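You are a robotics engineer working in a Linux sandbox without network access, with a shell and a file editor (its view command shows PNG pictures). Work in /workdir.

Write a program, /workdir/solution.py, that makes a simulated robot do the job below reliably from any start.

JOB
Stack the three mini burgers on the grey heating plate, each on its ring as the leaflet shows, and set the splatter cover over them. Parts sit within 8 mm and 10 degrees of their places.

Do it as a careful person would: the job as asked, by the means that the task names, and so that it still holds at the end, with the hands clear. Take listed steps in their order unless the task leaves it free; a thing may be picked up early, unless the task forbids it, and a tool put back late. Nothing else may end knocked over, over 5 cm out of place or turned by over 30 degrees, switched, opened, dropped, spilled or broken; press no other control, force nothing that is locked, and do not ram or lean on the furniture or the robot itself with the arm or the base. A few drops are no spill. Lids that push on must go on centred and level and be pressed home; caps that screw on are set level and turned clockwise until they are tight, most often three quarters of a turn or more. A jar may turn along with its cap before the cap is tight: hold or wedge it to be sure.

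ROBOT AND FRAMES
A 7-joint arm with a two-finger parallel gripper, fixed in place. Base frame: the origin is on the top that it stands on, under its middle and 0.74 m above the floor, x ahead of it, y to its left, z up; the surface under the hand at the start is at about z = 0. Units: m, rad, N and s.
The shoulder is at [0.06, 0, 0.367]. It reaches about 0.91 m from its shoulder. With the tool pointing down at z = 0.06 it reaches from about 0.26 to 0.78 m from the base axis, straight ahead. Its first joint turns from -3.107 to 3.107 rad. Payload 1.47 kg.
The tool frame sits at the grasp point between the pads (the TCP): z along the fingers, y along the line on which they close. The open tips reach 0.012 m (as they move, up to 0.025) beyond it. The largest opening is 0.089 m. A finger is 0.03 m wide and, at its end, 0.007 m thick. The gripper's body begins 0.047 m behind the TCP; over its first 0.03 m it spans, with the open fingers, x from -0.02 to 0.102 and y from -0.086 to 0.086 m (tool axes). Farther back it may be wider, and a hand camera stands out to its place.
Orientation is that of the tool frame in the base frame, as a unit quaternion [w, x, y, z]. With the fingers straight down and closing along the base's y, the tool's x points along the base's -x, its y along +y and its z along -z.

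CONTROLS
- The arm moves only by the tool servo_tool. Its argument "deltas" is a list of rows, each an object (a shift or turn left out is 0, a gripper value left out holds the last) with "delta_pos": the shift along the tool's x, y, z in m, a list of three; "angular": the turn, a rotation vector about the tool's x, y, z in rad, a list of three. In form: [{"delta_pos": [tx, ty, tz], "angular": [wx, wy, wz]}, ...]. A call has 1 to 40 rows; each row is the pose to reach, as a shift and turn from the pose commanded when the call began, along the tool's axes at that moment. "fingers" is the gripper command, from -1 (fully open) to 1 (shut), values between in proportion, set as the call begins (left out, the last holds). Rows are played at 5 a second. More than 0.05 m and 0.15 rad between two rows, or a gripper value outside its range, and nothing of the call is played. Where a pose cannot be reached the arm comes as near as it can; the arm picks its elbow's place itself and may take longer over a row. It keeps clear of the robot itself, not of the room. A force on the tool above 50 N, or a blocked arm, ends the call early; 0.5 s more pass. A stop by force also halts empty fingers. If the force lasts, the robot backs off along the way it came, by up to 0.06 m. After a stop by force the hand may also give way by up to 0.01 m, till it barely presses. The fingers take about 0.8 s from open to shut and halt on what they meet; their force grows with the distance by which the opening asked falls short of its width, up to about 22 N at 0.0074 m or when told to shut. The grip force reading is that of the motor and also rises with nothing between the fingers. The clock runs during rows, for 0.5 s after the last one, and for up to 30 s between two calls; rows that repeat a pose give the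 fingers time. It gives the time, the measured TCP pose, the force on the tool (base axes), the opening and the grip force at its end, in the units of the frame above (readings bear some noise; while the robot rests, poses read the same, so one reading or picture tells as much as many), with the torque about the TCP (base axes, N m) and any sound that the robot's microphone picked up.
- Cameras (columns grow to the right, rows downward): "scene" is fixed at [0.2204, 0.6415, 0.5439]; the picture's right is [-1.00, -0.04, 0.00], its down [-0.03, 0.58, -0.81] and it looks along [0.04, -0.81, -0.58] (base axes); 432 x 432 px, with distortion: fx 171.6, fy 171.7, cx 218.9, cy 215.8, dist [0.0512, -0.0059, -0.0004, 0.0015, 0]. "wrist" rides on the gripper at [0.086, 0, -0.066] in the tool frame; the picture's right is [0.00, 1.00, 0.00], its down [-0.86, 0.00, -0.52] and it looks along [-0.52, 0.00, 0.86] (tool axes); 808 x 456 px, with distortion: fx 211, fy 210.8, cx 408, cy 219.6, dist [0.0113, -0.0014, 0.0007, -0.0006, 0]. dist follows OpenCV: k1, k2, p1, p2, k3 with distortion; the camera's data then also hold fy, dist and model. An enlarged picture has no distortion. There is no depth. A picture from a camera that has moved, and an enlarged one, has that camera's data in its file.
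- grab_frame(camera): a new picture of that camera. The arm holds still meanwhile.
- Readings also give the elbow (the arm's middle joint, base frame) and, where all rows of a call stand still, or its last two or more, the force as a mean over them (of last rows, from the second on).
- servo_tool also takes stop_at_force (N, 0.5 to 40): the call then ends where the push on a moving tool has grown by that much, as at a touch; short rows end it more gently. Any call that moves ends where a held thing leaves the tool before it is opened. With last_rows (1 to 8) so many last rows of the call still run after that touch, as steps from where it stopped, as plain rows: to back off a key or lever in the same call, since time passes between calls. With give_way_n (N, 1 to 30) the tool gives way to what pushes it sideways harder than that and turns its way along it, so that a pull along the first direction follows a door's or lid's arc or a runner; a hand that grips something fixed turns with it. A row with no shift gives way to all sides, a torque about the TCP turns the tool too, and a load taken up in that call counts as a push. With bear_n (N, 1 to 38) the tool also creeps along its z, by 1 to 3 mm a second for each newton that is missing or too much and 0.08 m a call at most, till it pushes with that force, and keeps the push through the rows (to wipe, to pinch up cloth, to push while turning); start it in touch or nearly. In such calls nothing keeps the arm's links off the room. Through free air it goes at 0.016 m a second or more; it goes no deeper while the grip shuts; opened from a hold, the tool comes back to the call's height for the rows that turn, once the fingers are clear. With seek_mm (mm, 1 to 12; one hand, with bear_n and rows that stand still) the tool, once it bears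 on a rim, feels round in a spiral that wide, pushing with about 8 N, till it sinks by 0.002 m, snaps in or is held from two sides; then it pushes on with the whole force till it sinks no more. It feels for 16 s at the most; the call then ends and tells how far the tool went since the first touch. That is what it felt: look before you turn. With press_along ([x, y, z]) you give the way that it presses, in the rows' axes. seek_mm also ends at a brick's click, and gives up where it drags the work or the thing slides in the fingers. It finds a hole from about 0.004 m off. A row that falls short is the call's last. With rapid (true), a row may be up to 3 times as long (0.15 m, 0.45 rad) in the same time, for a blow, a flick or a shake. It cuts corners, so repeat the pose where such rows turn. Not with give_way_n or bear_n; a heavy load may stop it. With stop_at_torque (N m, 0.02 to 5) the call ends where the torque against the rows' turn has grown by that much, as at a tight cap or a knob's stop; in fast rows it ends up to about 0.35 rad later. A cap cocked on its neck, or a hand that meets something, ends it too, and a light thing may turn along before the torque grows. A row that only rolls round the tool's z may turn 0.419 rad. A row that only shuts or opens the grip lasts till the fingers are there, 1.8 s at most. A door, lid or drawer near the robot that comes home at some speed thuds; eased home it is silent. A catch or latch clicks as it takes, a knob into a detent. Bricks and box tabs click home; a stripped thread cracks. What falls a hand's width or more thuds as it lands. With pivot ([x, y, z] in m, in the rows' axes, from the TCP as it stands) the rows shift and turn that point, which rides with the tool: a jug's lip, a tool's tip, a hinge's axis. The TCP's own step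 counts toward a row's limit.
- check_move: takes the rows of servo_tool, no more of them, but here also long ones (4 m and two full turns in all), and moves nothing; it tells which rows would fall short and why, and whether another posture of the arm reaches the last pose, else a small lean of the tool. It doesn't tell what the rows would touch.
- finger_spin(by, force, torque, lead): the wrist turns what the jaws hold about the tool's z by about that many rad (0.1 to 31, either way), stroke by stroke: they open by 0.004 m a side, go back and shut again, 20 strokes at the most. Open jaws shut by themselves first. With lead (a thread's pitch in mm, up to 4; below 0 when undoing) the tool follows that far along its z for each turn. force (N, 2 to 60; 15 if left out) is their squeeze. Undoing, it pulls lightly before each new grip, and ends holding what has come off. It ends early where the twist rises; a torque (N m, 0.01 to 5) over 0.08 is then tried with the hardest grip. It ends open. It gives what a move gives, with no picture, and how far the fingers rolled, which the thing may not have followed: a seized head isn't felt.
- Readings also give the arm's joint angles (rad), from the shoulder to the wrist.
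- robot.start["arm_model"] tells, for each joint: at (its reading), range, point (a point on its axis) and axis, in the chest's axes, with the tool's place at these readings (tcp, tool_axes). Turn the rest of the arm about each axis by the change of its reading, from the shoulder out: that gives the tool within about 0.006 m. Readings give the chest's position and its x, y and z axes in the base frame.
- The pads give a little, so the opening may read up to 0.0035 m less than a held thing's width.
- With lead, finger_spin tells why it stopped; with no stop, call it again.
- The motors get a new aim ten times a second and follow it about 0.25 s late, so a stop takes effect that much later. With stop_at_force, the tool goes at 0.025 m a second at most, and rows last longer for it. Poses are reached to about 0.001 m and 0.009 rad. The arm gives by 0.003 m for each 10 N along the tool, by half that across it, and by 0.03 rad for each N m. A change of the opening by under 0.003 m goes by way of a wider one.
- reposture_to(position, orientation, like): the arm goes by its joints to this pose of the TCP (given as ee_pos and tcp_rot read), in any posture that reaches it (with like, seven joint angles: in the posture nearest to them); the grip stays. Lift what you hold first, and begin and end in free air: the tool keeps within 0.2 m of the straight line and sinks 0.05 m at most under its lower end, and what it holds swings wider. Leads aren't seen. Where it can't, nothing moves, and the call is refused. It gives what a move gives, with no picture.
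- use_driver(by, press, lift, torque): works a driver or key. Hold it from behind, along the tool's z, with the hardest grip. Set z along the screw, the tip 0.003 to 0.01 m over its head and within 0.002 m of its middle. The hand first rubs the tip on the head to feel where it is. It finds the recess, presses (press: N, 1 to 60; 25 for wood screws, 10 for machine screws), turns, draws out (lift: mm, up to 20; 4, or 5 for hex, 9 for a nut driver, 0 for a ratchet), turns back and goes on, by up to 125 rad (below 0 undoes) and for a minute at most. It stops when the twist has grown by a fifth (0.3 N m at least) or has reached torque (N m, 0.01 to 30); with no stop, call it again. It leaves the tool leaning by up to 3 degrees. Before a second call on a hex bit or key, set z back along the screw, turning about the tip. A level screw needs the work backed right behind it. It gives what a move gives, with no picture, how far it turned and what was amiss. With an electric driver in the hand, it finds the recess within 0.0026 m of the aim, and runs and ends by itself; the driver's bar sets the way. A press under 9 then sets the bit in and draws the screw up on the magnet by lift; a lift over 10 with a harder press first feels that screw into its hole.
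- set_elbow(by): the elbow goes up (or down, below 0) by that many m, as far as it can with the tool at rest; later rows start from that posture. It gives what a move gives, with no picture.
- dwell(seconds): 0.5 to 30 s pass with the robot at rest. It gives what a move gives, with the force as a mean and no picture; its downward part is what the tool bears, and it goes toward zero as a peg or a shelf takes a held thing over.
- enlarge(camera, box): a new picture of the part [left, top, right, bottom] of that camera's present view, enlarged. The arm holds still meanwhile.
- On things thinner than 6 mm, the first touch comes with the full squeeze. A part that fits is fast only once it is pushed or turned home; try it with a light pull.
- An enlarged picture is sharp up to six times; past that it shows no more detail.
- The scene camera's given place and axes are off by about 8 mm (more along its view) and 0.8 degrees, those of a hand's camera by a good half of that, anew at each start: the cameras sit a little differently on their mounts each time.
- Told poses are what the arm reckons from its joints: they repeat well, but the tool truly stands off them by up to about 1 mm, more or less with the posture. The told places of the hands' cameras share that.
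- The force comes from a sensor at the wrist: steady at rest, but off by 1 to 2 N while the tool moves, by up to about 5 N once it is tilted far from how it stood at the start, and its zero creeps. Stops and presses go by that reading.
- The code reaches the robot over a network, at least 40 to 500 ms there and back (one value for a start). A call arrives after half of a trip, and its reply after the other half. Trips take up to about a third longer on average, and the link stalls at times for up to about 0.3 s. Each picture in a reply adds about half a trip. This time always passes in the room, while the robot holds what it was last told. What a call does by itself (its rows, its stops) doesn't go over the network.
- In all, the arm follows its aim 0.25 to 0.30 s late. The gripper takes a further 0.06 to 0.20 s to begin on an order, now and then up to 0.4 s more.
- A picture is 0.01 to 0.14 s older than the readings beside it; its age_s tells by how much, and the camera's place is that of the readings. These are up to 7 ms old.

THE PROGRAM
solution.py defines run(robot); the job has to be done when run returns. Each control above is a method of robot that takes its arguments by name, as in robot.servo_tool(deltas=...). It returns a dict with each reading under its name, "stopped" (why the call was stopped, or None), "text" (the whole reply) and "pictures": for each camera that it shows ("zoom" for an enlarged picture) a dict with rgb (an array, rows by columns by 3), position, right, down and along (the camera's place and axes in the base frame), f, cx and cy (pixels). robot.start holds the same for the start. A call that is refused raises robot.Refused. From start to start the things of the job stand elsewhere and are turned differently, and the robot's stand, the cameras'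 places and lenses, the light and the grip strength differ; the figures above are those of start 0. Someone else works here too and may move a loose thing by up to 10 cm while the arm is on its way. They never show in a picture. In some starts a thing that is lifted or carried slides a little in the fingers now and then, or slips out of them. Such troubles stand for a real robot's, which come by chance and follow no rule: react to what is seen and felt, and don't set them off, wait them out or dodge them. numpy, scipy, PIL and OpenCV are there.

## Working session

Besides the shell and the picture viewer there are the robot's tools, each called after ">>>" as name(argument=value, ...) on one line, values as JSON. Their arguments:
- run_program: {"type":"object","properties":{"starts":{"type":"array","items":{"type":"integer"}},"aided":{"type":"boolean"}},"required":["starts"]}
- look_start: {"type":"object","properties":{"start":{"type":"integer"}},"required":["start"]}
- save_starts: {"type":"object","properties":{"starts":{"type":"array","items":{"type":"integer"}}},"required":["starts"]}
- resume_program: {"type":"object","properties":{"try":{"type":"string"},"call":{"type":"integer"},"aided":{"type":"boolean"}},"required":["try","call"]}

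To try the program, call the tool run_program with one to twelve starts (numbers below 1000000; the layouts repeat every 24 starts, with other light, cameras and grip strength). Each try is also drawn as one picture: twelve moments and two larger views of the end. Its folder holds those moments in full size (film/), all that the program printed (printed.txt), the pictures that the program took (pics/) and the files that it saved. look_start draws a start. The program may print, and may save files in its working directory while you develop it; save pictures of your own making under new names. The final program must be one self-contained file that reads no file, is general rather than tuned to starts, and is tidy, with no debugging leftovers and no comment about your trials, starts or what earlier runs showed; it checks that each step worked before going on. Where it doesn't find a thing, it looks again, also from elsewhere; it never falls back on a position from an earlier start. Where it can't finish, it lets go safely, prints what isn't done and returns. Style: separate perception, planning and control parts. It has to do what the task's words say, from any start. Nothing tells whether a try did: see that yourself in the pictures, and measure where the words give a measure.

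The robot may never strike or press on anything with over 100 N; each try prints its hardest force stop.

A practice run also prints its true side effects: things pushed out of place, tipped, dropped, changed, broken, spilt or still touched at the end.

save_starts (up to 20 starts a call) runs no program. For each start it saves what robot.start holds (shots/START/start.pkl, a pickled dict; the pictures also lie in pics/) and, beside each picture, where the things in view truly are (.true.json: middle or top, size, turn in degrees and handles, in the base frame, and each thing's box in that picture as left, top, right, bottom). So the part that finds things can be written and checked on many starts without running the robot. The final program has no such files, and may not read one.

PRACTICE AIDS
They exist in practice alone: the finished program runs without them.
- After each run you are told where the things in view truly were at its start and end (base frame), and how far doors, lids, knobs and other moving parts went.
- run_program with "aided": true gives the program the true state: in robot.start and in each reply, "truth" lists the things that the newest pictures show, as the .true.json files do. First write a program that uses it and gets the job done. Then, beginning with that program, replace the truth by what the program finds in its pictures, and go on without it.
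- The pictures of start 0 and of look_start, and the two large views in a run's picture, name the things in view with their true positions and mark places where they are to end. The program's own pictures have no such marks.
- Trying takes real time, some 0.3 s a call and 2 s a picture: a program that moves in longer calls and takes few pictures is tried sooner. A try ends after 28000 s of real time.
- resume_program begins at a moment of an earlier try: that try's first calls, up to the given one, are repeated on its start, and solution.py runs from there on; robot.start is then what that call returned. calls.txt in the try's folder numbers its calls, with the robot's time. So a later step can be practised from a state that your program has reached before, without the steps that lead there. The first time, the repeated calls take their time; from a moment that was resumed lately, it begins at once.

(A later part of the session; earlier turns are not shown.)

```bash
cd /workdir && cat src/i_steps.py
```

```text
# =============================================================================
# The job's steps
# =============================================================================

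SURVEY_BEARINGS = np.array([-1.4, -0.7, 0.0, 0.7, 1.4])
SEATING_OFFSETS = ((0, 0, 0, 0), (0, 0.0025, 0, 0), (0, -0.0025, 0, 0), (0.0025, 0, 0, 0),
                   (-0.0025, 0, 0, 0), (0, 0, 0, 0.018), (0, 0, 0, -0.018))
LOADED_ROLL = 0.6
MOST_MOVES, MOST_TROUBLES_IN_A_ROW = 60, 7


class Job:
    """Surveys the table, builds the burgers layer by layer and covers them."""

    def __init__(self, robot):
        self.arm, self.scene = Arm(robot), Scene()
        self.planner = Planner(Kinematics(robot.start), self.scene)
        self.load = None
        self.settings = Counter()       # how often a part was set on each (ring, layer)
        self.doubted = []               # the places that have seemed to have moved
        self.guessing = True            # whether something went wrong since the last survey
        self.covered = False

    # ---- Moving about ----

    def go(self, goal):
        """Brings the hand to a pose through free air. A pose that led to a bump is given up."""
        try:
            arrived = self.head_for(goal)
        except Bump:
            self.planner.shun(goal, np.inf)
            self.arm.slide(self.planner.way_out(self.arm.tool, self.arm.opening, self.load))
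            raise
        if not arrived:
            self.planner.shun(goal)
            raise Trouble("the hand does not get where it should")

    def head_for(self, goal):
        """Tries straight ways and routes to a pose. Tells whether the hand got there."""
        arm, planner = self.arm, self.planner
        for attempt in range(6):
            posture = planner.kinematics.solve(goal, arm.joints)
            if posture is None:
                break
            near = difference(arm.tool, goal)[0] < 0.16 and is_like(posture, arm.joints)
            if near and attempt != 1 \
                    and planner.line_is_clear(arm.tool, goal, arm.opening, self.load):
                arrived = arm.slide(goal)
            else:
                route = planner.route(arm.joints, goal, arm.opening, self.load)
                arrived = route is not None and self.travel(route)
                if not arrived and (attempt or route is None):
                    arm.slide(planner.way_out(arm.tool, arm.opening, self.load))
            self.check_load()
            if arrived:
                return True
        return False

    def travel(self, route):
        """Moves the joints straight from posture to posture. Tells whether the hand got there.

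        The arm takes wide turns, and with a load also rolls of the wrist, only in stages.
        Where it refuses a stage, or has strayed into a posture from which that is not safe,
        the tool slides along the way that was planned.
        """
        arm, planner, chain = self.arm, self.planner, self.planner.kinematics.chain
        postures = [arm.joints]
        for goal in route:
            change = np.abs(goal - postures[-1])
            stages = int(max(change[0], change[4] / LOADED_ROLL if self.load else 0)) + 1
            postures += list(np.linspace(postures[-1], goal, stages + 1)[1:])
        for start, goal in zip(postures, postures[1:]):
            tool = chain(goal)[0]
            least = planner.least_room(arm.tool, tool, arm.opening, self.load)
            if not (planner.sweep_is_clear(arm.joints, goal, arm.opening, self.load, least)
                    and arm.swing(tool, goal)):
                way = np.linspace(start, goal, int(np.abs(goal - start).max() / 0.3) + 2)[1:]
                if not all(arm.slide(chain(joints)[0]) for joints in way):
                    return False
            self.check_load()
            if not arm.is_at(tool, 0.008):
                return False
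        return True

    def look_from(self, poses):
        """Views from those of the poses that the hand can get to."""
        planner, views = self.planner, []
        for pose in poses:
            if planner.room(pose, self.arm.opening) > 0.02 and planner.strain(pose) < np.inf:
                with suppress(Trouble):
                    self.go(pose)
                    views.append(self.arm.look())
        return views

    def look_round(self, radius, z, lean, twist=0.0):
        """Views from a row of bearings, beginning at the nearer end."""
        bearings = SURVEY_BEARINGS[::-1] if bearing_of(self.arm.tool) > 0 else SURVEY_BEARINGS
        return self.look_from(hand_out(bearing, radius, z, lean, twist) for bearing in bearings)

    def look_at_plate(self, count=4):
        """Views of the plate from different sides and heights."""
        poses = []
        for along, z, twist, lean in ((0.0, 0.23, 0.0, 0.3), (0.06, 0.17, -1.6, 0.0),
                                      (0.0, 0.16, 0.0, 0.0), (-0.06, 0.17, 1.6, 0.0))[:count]:
            spot = self.scene.plate.pose @ make_pose((along, 0, 0))
            radius = max(np.linalg.norm(spot[:2, 3] - SHOULDER), 0.26 + 0.25 * lean)
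            poses.append(hand_out(bearing_of(spot), radius, z, lean, twist))
        return self.look_from(poses)

    # ---- Finding things ----

    def survey(self):
        """Finds all things anew. The first time, it also calibrates the camera."""
        arm, scene = self.arm, self.scene
        first = not arm.camera.calibrated
        arm.set_fingers(WIDEST_OPENING)
        if first:
            self.go(hand_out(bearing_of(arm.tool), 0.44, 0.39, 0.45))
        views = self.look_round(0.44, 0.39, 0.45)
        if len(views) < 2:
            raise Trouble("the table cannot be surveyed")
        if first:
            arm.camera.balance(views)
            scene.plate = Thing(PLATE, sight_plate(scene, views))
            read_furniture(scene, views)
            read_cover(scene, views)
        views += self.measure_plate(views, calibrate=first)
        arm.camera.calibrated = True
        read_furniture(scene, views)
        read_cover(scene, views)
        complete = read_parts(scene, views)
        while self.drop_disturbed(views):
            complete = read_parts(scene, views)
        for radius, z, lean, twist in ((0.28, 0.24, 0.0, -1.5), (0.58, 0.36, 0.5, 0.0)):
            if not complete:
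                views += self.look_round(radius, z, lean, twist)
                complete = read_parts(scene, views)

    def measure_plate(self, wide_views, calibrate=False):
        """Measures the plate's pose, given views from afar. Returns the close views it took."""
        scene = self.scene
        if not calibrate:
            rough = sight_plate(scene, wide_views)
            turn = wrap(yaw_of(rough) - yaw_of(scene.plate.pose), np.pi)
            scene.move_plate(level_pose(*rough[:3, 3], yaw_of(scene.plate.pose) + turn))
        views = self.look_at_plate()
        if len(views) < 2:
            raise Trouble("the plate cannot be seen from near")
        fit = fit_plate(views + wide_views, scene.plate.pose, calibrate)
        if fit.support < FOUND:
            raise Trouble("the plate's outline does not fit")
        scene.move_plate(read_dots(views, fit.pose) if calibrate else fit.pose)
        return views

    def drop_disturbed(self, views):
        """Takes the top parts that are no longer in their places off the burgers' lists."""
        scene, disturbed = self.scene, False
        for ring, stack in enumerate(scene.stacks):
            if not stack or scene.cover.distance(stack[-1].pose[None, :3, 3])[0] < 0.03:
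                continue
            top = Thing(stack[-1].kind, stack[-1].pose)
            if any(ground_distance(top.pose, part.pose) < 0.055 for part in scene.loose):
                continue
            nearest = best_views(scene, views, top, 2)
            if refit(scene, top, nearest, but=stack[-1]):
                moved = ground_distance(top.pose, scene.next_place(ring)) > MOST_OFFSET
            else:
                moved = all(is_gone(scene, top, view) for view in nearest)
            if moved:
                stack.pop()
                disturbed = True
        return disturbed

    def check_place(self, view, goal):
        """Raises a Trouble if a view shows that the plate or the burger under a goal has moved.

        A place that a survey has confirmed since it was doubted is not doubted again.
        """
        confirmed = any(difference(place, goal)[0] < 0.002 for place in self.doubted)
        if not confirmed and has_moved(self.scene, goal, view, self.load):
            self.doubted.append(goal)
            raise Trouble("the plate or a burger is not where it was")

    def check_cover(self):
        """Raises a Trouble if the cover, which is tall enough to be in the way, has moved."""
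        place = self.scene.cover.pose
        radius = max(np.linalg.norm(place[:2, 3] - SHOULDER) - 0.08, 0.33)
        for view in self.look_from([hand_out(bearing_of(place), radius, 0.21, 0.3)]):
            pose = locate_cover(self.scene, [view], place)
            if pose is None or ground_distance(pose, place) > 0.008:
                raise Trouble("the splatter cover has been moved")

    def find(self, thing, views):
        """Corrects a part's or the cover's pose from close views. Tells whether it is there."""
        if thing.kind is not COVER:
            return refit(self.scene, thing, views)
        pose = locate_cover(self.scene, views, thing.pose)
        if pose is not None:
            thing.pose = pose
        return pose is not None

    # ---- Handling a thing ----

    def plan_grip(self, thing, goal, near=None):
        grip = self.planner.grip(thing, goal, near)
        if grip is None:
            raise Trouble(f"there is no way to grip the {thing.kind.name}")
        return grip

    def approach(self, thing, goal):
        """Brings the open hand just above a thing, looking on the way. Returns the grip."""
        arm, kind = self.arm, thing.kind
        for _ in range(3):
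            grip = self.plan_grip(thing, goal)
            self.go(self.planner.viewpoint(grip, arm.opening))
            view = arm.look()
            follow_parts(self.scene, view)
            if not self.find(thing, [view]):
                self.planner.shun(grip)
                break
            if thing.kind is kind and ground_distance(thing.pose, arm.tool) < 0.13:
                grip = self.close_in(thing, goal, grip, view)
                if grip is not None and thing.kind is kind:
                    return grip
            if thing.kind is not kind:
                raise Lost(f"the {kind.name} lies the other way up")
        raise Trouble(f"the {kind.name} is not where it was")

    def close_in(self, thing, goal, grip, view):
        """Looks from just above a thing till two views agree. Returns the grip, or None."""
        arm = self.arm
        arm.set_fingers(thing.kind.width + SPARE_OPENING)
        for _ in range(2):
            grip = self.plan_grip(thing, goal, grip)
            self.go(backed(grip, ABOVE))
            before, earlier, view = thing.pose, view, arm.look()
            if not self.find(thing, [view]):
                self.planner.shun(grip)
                follow_parts(self.scene, view)
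                break
            if ground_distance(thing.pose, before) < 0.006 and self.find(thing, [earlier, view]):
                return self.plan_grip(thing, goal, grip)
        return None

    def pick(self, thing, grip):
        """Grips a thing, lifts it and checks that it came along."""
        arm, kind = self.arm, thing.kind
        self.go(backed(grip, ABOVE))
        short = arm.feel_to(grip)
        if short > 0.004:
            self.planner.shun(grip)
            arm.slide(backed(grip, HOVER))
            raise Trouble(f"a finger met something at the {kind.name}")
        arm.squeeze(kind.width - kind.squeeze)
        in_hand = inverse(arm.tool) @ thing.pose
        in_hand[1, 3] = 0.0
        self.load = Load(thing, in_hand)
        try:
            self.check_load()
            self.carry(backed(grip, HOVER))
        except Lost:
            self.planner.shun(grip)
            raise

    def check_load(self):
        """Raises a Trouble if the fingers have lost their load."""
        if self.load is not None and not self.arm.holds():
            name = self.load.thing.kind.name
            self.let_go()
            raise Lost(f"the {name} is not in the hand")

    def carry(self, goal):
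        """Takes the load a short, straight way."""
        for _ in range(3):
            arrived = self.arm.slide(goal)
            self.check_load()
            if arrived:
                return
        self.planner.shun(goal)
        raise Trouble("the hand does not get where it should")

    def look_at_load(self):
        """Looks how the load sits in the hand, and returns the view."""
        self.check_load()
        view = self.arm.look()
        self.load.pose = locate_held(view, self.load.thing.kind, self.load.pose)
        return view

    def let_go(self):
        """Opens the hand and notes its load as lying under it."""
        arm, thing = self.arm, self.load.thing
        pose = arm.tool @ self.load.pose
        arm.set_fingers(thing.kind.width + SPARE_OPENING)
        foot = COVER.outline[COVER.outline[:, 2] == 0] if thing.kind is COVER else np.zeros((1, 3))
        height = np.median(self.scene.ground(transform(pose, foot), but=thing))
        thing.pose, self.load = level_pose(*pose[:2, 3], height, yaw_of(pose)), None

    def plan_set_down(self, goal, near=None):
        tool = self.planner.set_down(self.load, goal, near)[1]
        if tool is None:
            raise Trouble(f"there is no way to set the {self.load.thing.kind.name} down")
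        return tool

    def put(self, goal):
        """Carries the load to a goal, sets it down gently and returns a view from above."""
        arm, thing = self.arm, self.load.thing
        tool = self.plan_set_down(goal)
        height = COVER_HOVER if thing.kind is COVER else HOVER
        self.go(raised(tool, height))
        view = self.look_at_load()
        self.check_place(view, goal)
        tool = self.plan_set_down(goal, tool)
        if thing.kind is COVER:
            self.carry(raised(tool, height))
        self.lower(tool)
        self.let_go()
        arm.slide(raised(arm.tool, HOVER))
        return arm.look()

    def lower(self, tool):
        """Lowers the load till it rests. A cover that meets the plate's rim is tried aside."""
        cover = self.load.thing.kind is COVER
        place = tool @ self.load.pose
        tries = [(offset, 0.004) for offset in SEATING_OFFSETS if cover] + [((0, 0, 0, 0), 0.012)]
        for offset, allowed in tries:
            aim = place @ level_pose(*offset) @ inverse(self.load.pose)
            self.carry(raised(aim, 0.018))
            if self.feel_down(raised(aim, 0.0003)) < allowed:
                return
            self.carry(raised(aim, 0.018))
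        self.planner.shun(tool)
        self.carry(raised(tool, COVER_HOVER if cover else HOVER))
        raise Trouble(f"the {self.load.thing.kind.name} met something on its way down")

    def feel_down(self, goal):
        """Feels the load's way to a goal. Tells how far it stayed short."""
        for _ in range(4):
            short = self.arm.feel_to(goal)
            if short < 0.001 or not self.arm.load_stirred():
                break
            self.check_load()
        return short

    def transfer(self, thing, goal):
        """Moves a thing to a goal and looks where it came to lie."""
        grip = self.approach(thing, goal)
        if self.adopt(thing):
            self.arm.slide(backed(self.arm.tool, 0.02))
            return
        self.pick(thing, grip)
        view = self.put(goal)
        if not self.find(thing, [view]):
            raise Lost(f"the {thing.kind.name} is not where it was set down")
        self.adopt(thing)

    def turn_over(self, bun):
        """Grips an upturned bun from one side, swings the hand level and lets it tip upright."""
        arm, planner = self.arm, self.planner
        self.approach(bun, None)
        grip, tipping = planner.steep_grip(bun), planner.tipping_pose(bun)
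        if grip is None or tipping is None:
            raise Trouble("there is no room to turn the bun over")
        self.pick(bun, grip)
        self.go(raised(tipping, HOVER))
        self.feel_down(tipping)
        self.let_go()
        bun.kind = bun.kind.upright
        arm.set_fingers(WIDEST_OPENING)
        arm.slide(raised(arm.tool, 0.08))
        self.approach(bun, None)

    # ---- The burgers and the cover ----

    def open_rings(self):
        """The rings that still lack their part of the leaflet's present step."""
        stacks = self.scene.stacks
        layer = min(map(len, stacks))
        return [ring for ring, recipe in enumerate(RECIPES)
                if len(stacks[ring]) == layer < len(recipe)]

    def upturned_buns(self):
        return [part for part in self.scene.loose if part.kind.upright]

    def adopt(self, thing):
        """Counts a thing as done if it sits well in a place that waits for it."""
        scene = self.scene
        if thing.kind is COVER:
            seat = raised(scene.plate.pose, PLATE_FLOOR)
            self.covered = sits_at(thing, seat, 0.004, np.pi)
            return self.covered
        for ring in self.open_rings():
            stack = scene.stacks[ring]
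            tolerance = min(0.003 + 0.001 * self.settings[ring, len(stack)], MOST_OFFSET - 0.001)
            if RECIPES[ring][len(stack)] is thing.kind \
                    and sits_at(thing, scene.next_place(ring), tolerance, np.pi / 2):
                scene.loose.remove(thing)
                stack.append(thing)
                return True
        return False

    def next_move(self):
        """The next part to move and its goal. What lies astray on the plate goes first."""
        scene, planner = self.scene, self.planner
        strays = [part for part in scene.loose if scene.lies_on_plate(part)]
        moves = [(part, ring) for ring in self.open_rings() for part in strays or scene.loose
                 if part.kind is RECIPES[ring][len(scene.stacks[ring])]
                 and all(ground_distance(other.pose, scene.next_place(ring)) > 0.062
                         for other in strays if other is not part)]
        moves.sort(key=lambda move: ground_distance(move[0].pose, scene.next_place(move[1])))
        for part, ring in moves:
            if planner.grip(part, scene.next_place(ring)) is not None:
                self.settings[ring, len(scene.stacks[ring])] += 1
                return part, scene.next_place(ring)
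        needed = strays + [part for part, _ in moves] + self.upturned_buns()
        spots = [part.pose for part in needed] + [scene.next_place(ring) for _, ring in moves]
        in_the_way = [other for spot in spots for other in scene.loose + [scene.cover]
                      if other.distance(spot[None, :3, 3])[0] < 0.11]
        return self.clearing_move(dict.fromkeys(needed + in_the_way))

    def clearing_move(self, things):
        """The first of these things that can be moved to a freer place, and that place."""
        planner = self.planner
        if self.guessing:
            raise Trouble("nothing can be cleared away without a new look at the table")
        for thing in things:
            places = planner.parking_places(thing)
            if places and ground_distance(places[0], thing.pose) > 0.02 \
                    and planner.grip(thing) is not None:
                for place in places:
                    if planner.grip(thing, place) is not None:
                        return thing, place
        raise Trouble("no part for the next step can be found or gripped")

    def step(self):
        """Does the next move of the job."""
        buns = [bun for bun in self.upturned_buns() if self.planner.steep_grip(bun) is not None]
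        if buns:
            self.turn_over(buns[0])
        elif self.open_rings():
            self.transfer(*self.next_move())
        elif self.drop_disturbed(self.look_at_plate(1)):
            raise Trouble("a burger has been disturbed")
        else:
            self.transfer(self.scene.cover, raised(self.scene.plate.pose, PLATE_FLOOR))

    def unload(self):
        """Sets down whatever the hand still holds, where it does no harm."""
        if self.load is None:
            return
        thing = self.load.thing
        for place in [thing.pose] + self.planner.parking_places(thing):
            try:
                if self.load is not None:
                    self.put(place)
            except Trouble as trouble:
                print(f"Setting down failed: {trouble}.")
        if self.load is not None:
            with suppress(Trouble):
                self.arm.feel_to(raised(self.arm.tool, -0.1))
            self.let_go()

    def withdraw(self):
        """Takes the empty hand well above the table."""
        try:
            self.go(hand_out(bearing_of(self.arm.tool), 0.4, 0.32, 0.2))
        except Trouble:
            with suppress(Trouble):
                self.arm.slide(raised(self.arm.tool, 0.1))

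    def work(self):
        """Works till the cover is on, surveying the table anew after a trouble."""
        surveyed, troubles = False, 0
        for _ in range(MOST_MOVES):
            try:
                if not surveyed:
                    self.survey()
                    surveyed, self.guessing = True, False
                self.step()
                troubles = 0
                if self.open_rings():
                    self.check_cover()
            except Trouble as trouble:
                print(f"Trouble: {trouble}.")
                troubles += 1
                surveyed, self.guessing = surveyed and isinstance(trouble, Lost), True
                self.unload()
            if self.covered or troubles == MOST_TROUBLES_IN_A_ROW:
                break
        self.withdraw()

    def report(self):
        if self.covered:
            print("Done: the three burgers are stacked and covered.")
            return
        for ring, (recipe, stack) in enumerate(zip(RECIPES, self.scene.stacks), 1):
            lacking = ", ".join(kind.name for kind in recipe[len(stack):])
            if lacking:
                print(f"Not done: burger {ring} lacks {lacking}.")
        print("Not done: the cover is not in its place.")


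def sits_at(thing, place, tolerance, period):
    """Whether a thing lies level at a place, and turned to it if it is not round."""
    turn = wrap(yaw_of(thing.pose) - yaw_of(place), period)
    return (ground_distance(thing.pose, place) < tolerance and tilt_of(thing.pose) < 0.08
            and abs(thing.pose[2, 3] - place[2, 3]) < 0.003
            and (abs(turn) < 0.09 or not (thing.kind.square or thing.kind is COVER)))


def run(robot):
    job = Job(robot)
    job.work()
    job.report()
```

```bash
cd /workdir && cat src/a_head.py src/b_job.py; cat dev/mont.py; cat dev/calls.py; ls runs/043_start434/pics | tail -6; tail -5 runs/043_start443/calls.txt | cut -c1-300
```

```text
"""Stacks three mini burgers on the heating plate and sets the splatter cover over them.

The file has five parts: the job's data, perception, planning, control and the
job's steps. Poses are 4 x 4 matrices in the base frame. A thing's own frame
has its origin in the middle of its underside and z up. Units: m, rad, N.
"""
import itertools
from collections import Counter
from contextlib import suppress
from dataclasses import dataclass
from functools import cached_property, lru_cache

import cv2
import numpy as np
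from scipy.optimize import least_squares
from scipy.spatial.transform import Rotation


class Trouble(Exception):
    """A step did not work."""


class Lost(Trouble):
    """A thing has got away, but should lie near where it was last known."""


class Refusal(Trouble):
    """The robot did not take an order."""


class Bump(Trouble):
    """The arm has run into something."""


# =============================================================================
# Geometry
# =============================================================================

def make_pose(position=(0, 0, 0), turn=(0, 0, 0)):
    """The pose with this position and rotation vector."""
    pose = np.eye(4)
    pose[:3, :3] = cv2.Rodrigues(np.array(turn, float))[0]
    pose[:3, 3] = position
    return pose


def level_pose(x, y, z, yaw=0.0):
    return make_pose((x, y, z), (0, 0, yaw))


def shifted(pose, shift):
    """The pose moved by a shift along the base's axes."""
    return make_pose(shift) @ pose


def turned(pose, yaw):
    """The pose turned about its own z."""
    return pose @ level_pose(0, 0, 0, yaw)


def inverse(pose):
    result = np.eye(4)
    result[:3, :3] = pose[:3, :3].T
    result[:3, 3] = -pose[:3, :3].T @ pose[:3, 3]
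    return result


def transform(pose, points):
    return np.asarray(points, float) @ pose[:3, :3].T + pose[:3, 3]


def unit(vectors):
    return vectors / np.linalg.norm(vectors, axis=-1, keepdims=True)


def turn_of(rotation):
    return Rotation.from_matrix(rotation[:3, :3]).as_rotvec()


def yaw_of(pose):
    return float(np.arctan2(pose[1, 0], pose[0, 0]))


def tilt_of(pose):
    return float(np.arccos(np.clip(pose[2, 2], -1, 1)))


def wrap(angle, period=2 * np.pi):
    return (angle + period / 2) % period - period / 2


def ground_distance(first, second):
    """The horizontal distance between two poses."""
    return float(np.linalg.norm(first[:2, 3] - second[:2, 3]))


def difference(first, second):
    """The distance and the angle between two poses."""
    change = inverse(first) @ second
    return float(np.linalg.norm(change[:3, 3])), float(np.linalg.norm(turn_of(change)))


def between(first, second, part):
    """The pose that lies this part of the way from one pose to another."""
    change = inverse(first) @ second
    return first @ make_pose(change[:3, 3] * part, turn_of(change) * part)


def circle(radius, z=0.0, count=48):
    angles = np.arange(count) * 2 * np.pi / count
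    return np.c_[radius * np.cos(angles), radius * np.sin(angles), np.full(count, z)]


def lathe(*profile):
    """Points on the solid of revolution with this (radius, z) profile."""
    return np.vstack([circle(radius, z) for radius, z in profile])


def rectangle(length, width, z, step=0.01):
    """Points along the sides of a level rectangle."""
    xs = np.linspace(-length / 2, length / 2, int(length / step) + 2)
    ys = np.linspace(-width / 2, width / 2, int(width / step) + 2)
    return np.vstack([lattice(xs, ys[[0, -1]], [z]), lattice(xs[[0, -1]], ys[1:-1], [z])])


def rounded_rectangle(length, width, corner, z):
    arcs = circle(corner, z, 24)
    return arcs + np.sign(arcs + 1e-9) * (length / 2 - corner, width / 2 - corner, 0)


def plan_distance(points, length, width, corner=0.0):
    """Signed distances of (x, y) points from a rectangle with rounded corners."""
    over = np.abs(points) - (length / 2 - corner, width / 2 - corner)
    return np.linalg.norm(np.maximum(over, 0), axis=-1) + np.minimum(over.max(-1), 0) - corner


def block(length, width, height):
    return np.vstack([rectangle(length, width, 0.0), rectangle(length, width, height)])


def lattice(xs, ys, zs):
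    return np.stack(np.meshgrid(xs, ys, zs, indexing="ij"), -1).reshape(-1, 3)


# =============================================================================
# The job's things
# =============================================================================

@dataclass(frozen=True, eq=False)
class Kind:
    """A sort of thing, as the camera sees it and as the hand meets it."""
    name: str
    width: float
    height: float
    boxes: tuple              # its body: (x, y, z, length, width, height, corner radius) each
    colour: str = None        # what shows inside its outline
    outline: np.ndarray = None
    akin: tuple = ()          # other colours that it takes on, as in a highlight
    berth: float = 0.003      # how far the hand keeps from its sides
    squeeze: float = 0.004    # by how much the opening asked falls short of its width
    square: bool = False
    pivot: float = 0.0        # the height of the point on its axis that is seen or held best
    upright: "Kind" = None    # what it is, if this is how a bun looks upside down

    @cached_property
    def round(self):
        _, _, _, length, _, _, corner = self.boxes[0]
        return length <= 2 * corner

    @cached_property
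    def extent(self):
        """The radius of a circle about its origin that holds it, with its berth."""
        return self.berth + max(np.hypot(abs(x) + length / 2, abs(y) + width / 2)
                                for x, y, _, length, width, _, _ in self.boxes)


@dataclass(eq=False)
class Thing:
    kind: Kind
    pose: np.ndarray

    def distance(self, points):
        """Signed distances of points from the body, which its berth makes wider."""
        local = transform(inverse(self.pose), points)
        result = np.full(local.shape[:-1], np.inf)
        for x, y, z, length, width, height, corner in self.kind.boxes:
            aside = plan_distance(local[..., :2] - (x, y), length, width, corner) - self.kind.berth
            above = np.abs(local[..., 2] - z - height / 2) - height / 2
            outside = np.hypot(np.maximum(aside, 0), np.maximum(above, 0))
            result = np.minimum(result, outside + np.minimum(np.maximum(aside, above), 0))
        return result

    def heights(self, points):
        """The height of its top under each point, 0 where a point lies beside it."""
        local = transform(inverse(self.pose), points)[..., :2]
        return np.max([np.where(plan_distance(local - (x, y), length, width, corner) < 0,
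                                self.pose[2, 3] + z + height, 0.0)
                       for x, y, z, length, width, height, corner in self.kind.boxes], axis=0)


def round_part(name, colour, width, height, *profile, **more):
    """A part whose outline is given by (radius, height) pairs, as pictures show it."""
    box = (0, 0, 0, width, width, height, width / 2)
    return Kind(name, width, height, (box,), colour, lathe(*profile), **more)


# The squeezes would come to about 5 N on a hard thing, so they cannot dent a soft one.
# The outline of a bun base is that of its pale cut face.
BASE = round_part("bun base", "crumb", 0.0554, 0.016, (0.0277, 0.016))
TOP = round_part("bun top", "crust", 0.056, 0.024, (0.027, 0), (0.028, 0.003), (0.0275, 0.008),
                 (0.025, 0.013), (0.021, 0.0175), (0.015, 0.0212), (0.007, 0.0235),
                 akin=("breading", "batter", "wood"))
# Upside down, both halves of a bun show a plain crust. The top then rocks on its dome.
UPTURNED_BASE = round_part("upturned bun base", TOP.colour, TOP.width, BASE.height, (0.027, 0),
                           (0.028, 0.005), (0.0275, 0.011), (0.024, 0.016), akin=TOP.akin,
                           upright=BASE)
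UPTURNED_TOP = Kind("upturned bun top", TOP.width, TOP.height, TOP.boxes, TOP.colour,
                    TOP.outline * (1, 1, -1) + (0, 0, TOP.height), TOP.akin, pivot=0.021,
                    upright=TOP)
PATTY = round_part("patty", "beef", 0.056, 0.012, (0.027, 0), (0.028, 0.006), (0.027, 0.012))
CHICKEN = round_part("chicken fillet", "breading", 0.055, 0.015,
                     (0.0265, 0), (0.0275, 0.0075), (0.0265, 0.015), akin=("crust",))
ONION = round_part("onion ring", "batter", 0.054, 0.012, (0.022, 0), (0.0255, 0.002),
                   (0.027, 0.006), (0.0255, 0.010), (0.022, 0.012), squeeze=0.003)
TOMATO = round_part("tomato slice", "tomato", 0.053, 0.009, (0.0255, 0), (0.0255, 0.009),
                    akin=("red", "beef"))
CHEDDAR = Kind("cheddar square", 0.05, 0.004, ((0, 0, 0, 0.05, 0.05, 0.004, 0),), "cheese",
               block(0.05, 0.05, 0.004), akin=("batter", "crust", "wood", "crumb"),
               squeeze=0.0037, square=True)

# The leaflet's burgers from the bottom up, for the rings with one, two and three dots.
RECIPES = ((BASE, PATTY, CHEDDAR, TOMATO, TOP),
           (BASE, PATTY, CHEDDAR, PATTY, TOP),
           (BASE, CHICKEN, ONION, CHEDDAR, TOP))
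PARTS = (BASE, TOP, PATTY, CHICKEN, ONION, TOMATO, CHEDDAR)

RING_PLACES = (-0.086, 0.0, 0.086)
RING_RADIUS = 0.030
PLATE_FLOOR = 0.006
DOT_PITCH, DOT_SIDE = 0.0111, 0.056
PLATE = Kind("heating plate", 0.124, 0.013,
             ((0, 0, 0, 0.3, 0.124, PLATE_FLOOR, 0),
              (0, 0.056, 0, 0.3, 0.012, 0.013, 0), (0, -0.056, 0, 0.3, 0.012, 0.013, 0),
              (0.1445, 0, 0, 0.011, 0.124, 0.013, 0), (-0.1445, 0, 0, 0.011, 0.124, 0.013, 0)),
             "grey", block(0.3, 0.124, 0.013), berth=0.002)

KNOB_FOOT = 0.080
TO_KNOB = make_pose((0, 0, KNOB_FOOT))
KNOB = round_part("knob", "red", 0.024, 0.022, (0.012, 0), (0.012, 0.019), (0.0105, 0.0215),
                  akin=("tomato", "beef"))
COVER = Kind("splatter cover", KNOB.width, KNOB_FOOT + KNOB.height,
             ((0, 0, 0, 0.272, 0.094, KNOB_FOOT, 0.014),
              (0, 0, KNOB_FOOT, KNOB.width, KNOB.width, KNOB.height, KNOB.width / 2)),
             "veiled table",
             np.vstack([rounded_rectangle(0.272, 0.094, 0.014, 0.0),
                        rounded_rectangle(0.272, 0.094, 0.014, 0.072),
                        rounded_rectangle(0.256, 0.078, 0.006, KNOB_FOOT)]),
             akin=("table", "grey", "white", "wood", "beef", "black"), berth=0.005,
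             pivot=KNOB_FOOT)

BUN_BOARD = Kind("bun board", 0.19, 0.01, ((0, 0, 0, 0.27, 0.19, 0.01, 0),), "wood",
                 block(0.27, 0.19, 0.01), berth=0.002)
RAIL_PLACE = 0.086
FILLING_BOARD = Kind("filling board", 0.26, 0.01,
                     ((0, 0, 0, 0.27, 0.26, 0.01, 0), (0, RAIL_PLACE, 0.01, 0.26, 0.026, 0.008, 0)),
                     "white", block(0.27, 0.26, 0.01), berth=0.002)

# The leaflet stands like a tent. Its frame lies in the middle of its front foot, y to the back.
LEAFLET = Kind("leaflet", 0.42, 0.265,
               tuple((0, 0.096 + 0.277 * z, z, 0.42, 0.193 - 0.555 * z, 0.034, 0)
                     for z in np.arange(8) * 0.034),
               outline=np.vstack([lattice((-0.215, 0.215), (-0.004, 0.193), [0]),
                                  lattice((-0.215, 0.215), [0.147], [0.27])]), berth=0.008)
PAGE = Kind("leaflet's page", LEAFLET.width, LEAFLET.height, LEAFLET.boxes, "white",
            transform(make_pose((0, 0.0735, 0.1325), (1.0643, 0, 0)), rectangle(0.42, 0.303, 0)),
            akin=("crumb", "grey", "wood"))

# The robot's stand: its foot, its slab, the mast and the arm's own column, in the base frame.
STAND = Kind("stand", 0.35, 0.1,
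             ((0, 0, 0, 0.22, 0.22, 0.07, 0.11), (-0.039, 0.043, 0.069, 0.354, 0.346, 0.033, 0),
              (-0.08, 0.15, 0.1, 0.07, 0.07, 0.9, 0.035), (0.06, 0, 0.1, 0.13, 0.13, 0.32, 0.065)),
             outline=np.vstack([lattice((-0.2, 0.138), (-0.13, 0.216), (0.069, 0.1)),
                                circle(0.11)]))

# The hand: how far the fingertips reach beyond the TCP at each opening.
WIDEST_OPENING = 0.089
TIP_REACH = ((0.0, 0.0245), (0.0215, 0.025), (0.0355, 0.0242), (0.0488, 0.0228), (0.0581, 0.0212),
             (0.0707, 0.0181), (0.0799, 0.0154), (WIDEST_OPENING, 0.0122))
FINGER_WIDTH = 0.03
PALM = -0.047
# The gripper's body, the box on its back and the camera, as slices (z, least x, most x, width).
HAND_SLICES = ((-0.043, -0.022, 0.036, 0.112), (-0.058, -0.025, 0.036, 0.112),
               (-0.075, -0.028, 0.037, 0.112), (-0.10, -0.032, 0.038, 0.108),
               (-0.15, -0.04, 0.04, 0.10),
               (-0.083, -0.062, -0.036, 0.036), (-0.105, -0.062, -0.036, 0.036),
               (-0.128, -0.062, -0.036, 0.036),
               (-0.061, 0.088, 0.108, 0.046), (-0.078, 0.066, 0.118, 0.046),
               (-0.097, 0.066, 0.12, 0.046))


def tip_reach(opening):
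    return float(np.interp(opening, *zip(*TIP_REACH)))


def finger_sections(opening):
    """A finger from tip to root as (z, inner y, outer y) in the tool frame."""
    tip, inner = tip_reach(opening), opening / 2
    return ((tip, inner, inner + 0.007), (tip - 0.012, inner, inner + 0.014),
            (tip - 0.034, inner, inner + 0.019), (PALM, 0.015, inner + 0.04),
            (PALM - 0.02, 0.015, inner + 0.049))
import pickle, numpy as np, cv2, sys
for g in range(3):
    ims=[]
    for s in range(g*8,g*8+8):
        d=pickle.load(open(f'shots/{s}/start.pkl','rb'))
        im=d['pictures']['wrist']['rgb'][:400].copy()
        cv2.putText(im,str(s),(5,25),0,0.9,(255,0,0),2)
        ims.append(im)
    m=np.vstack([np.hstack(ims[i:i+2]) for i in range(0,8,2)])
    cv2.imwrite(f'dev/m{g}.png',m[:,:,::-1])
exec(open('/workdir/dev/load.py').read())
run,lo,hi=sys.argv[1],int(sys.argv[2]),int(sys.argv[3])
L=pickle.load(open(glob.glob('/workdir/runs/%s/replay.pkl'%run)[0],'rb'))
for i,(n,k,r) in list(enumerate(L))[lo:hi+1]:
    if not isinstance(r,dict): print(i,n,'REFUSED',r[:70],np.round(k.get('position',[]),3),np.round(k.get('like',[]),2)); continue
    if 'width' not in r: print(i,n); continue
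    print(i,n[:6],len(k.get('deltas',[])) or '','ask %.1f'%((1-k['fingers'])*44.5) if 'fingers' in k else '','t %.0f'%r['time_s'],np.round(r['ee_pos'],3),'q',np.round(r['joint angles'],2),'w %.1f/%.1f'%(r['width']*1e3,r['grip_force']),('want %s like %s'%(np.round(k['position'],3),np.round(k['like'],2))) if 'like' in k and (np.abs(np.array(k['like'])-r['joint angles']).max()>.15 or np.abs(np.array(k['position'])-r['ee_pos']).max()>.003) else '',(r['stopped'] or '')[:60])
438_wrist.json
438_wrist.png
445_wrist.json
445_wrist.png
451_wrist.json
451_wrist.png
408 603.5 s reposture_to
409 603.6 s grab_frame
410 608.5 s servo_tool
411 608.6 s grab_frame
412 610.7 s reposture_to
```

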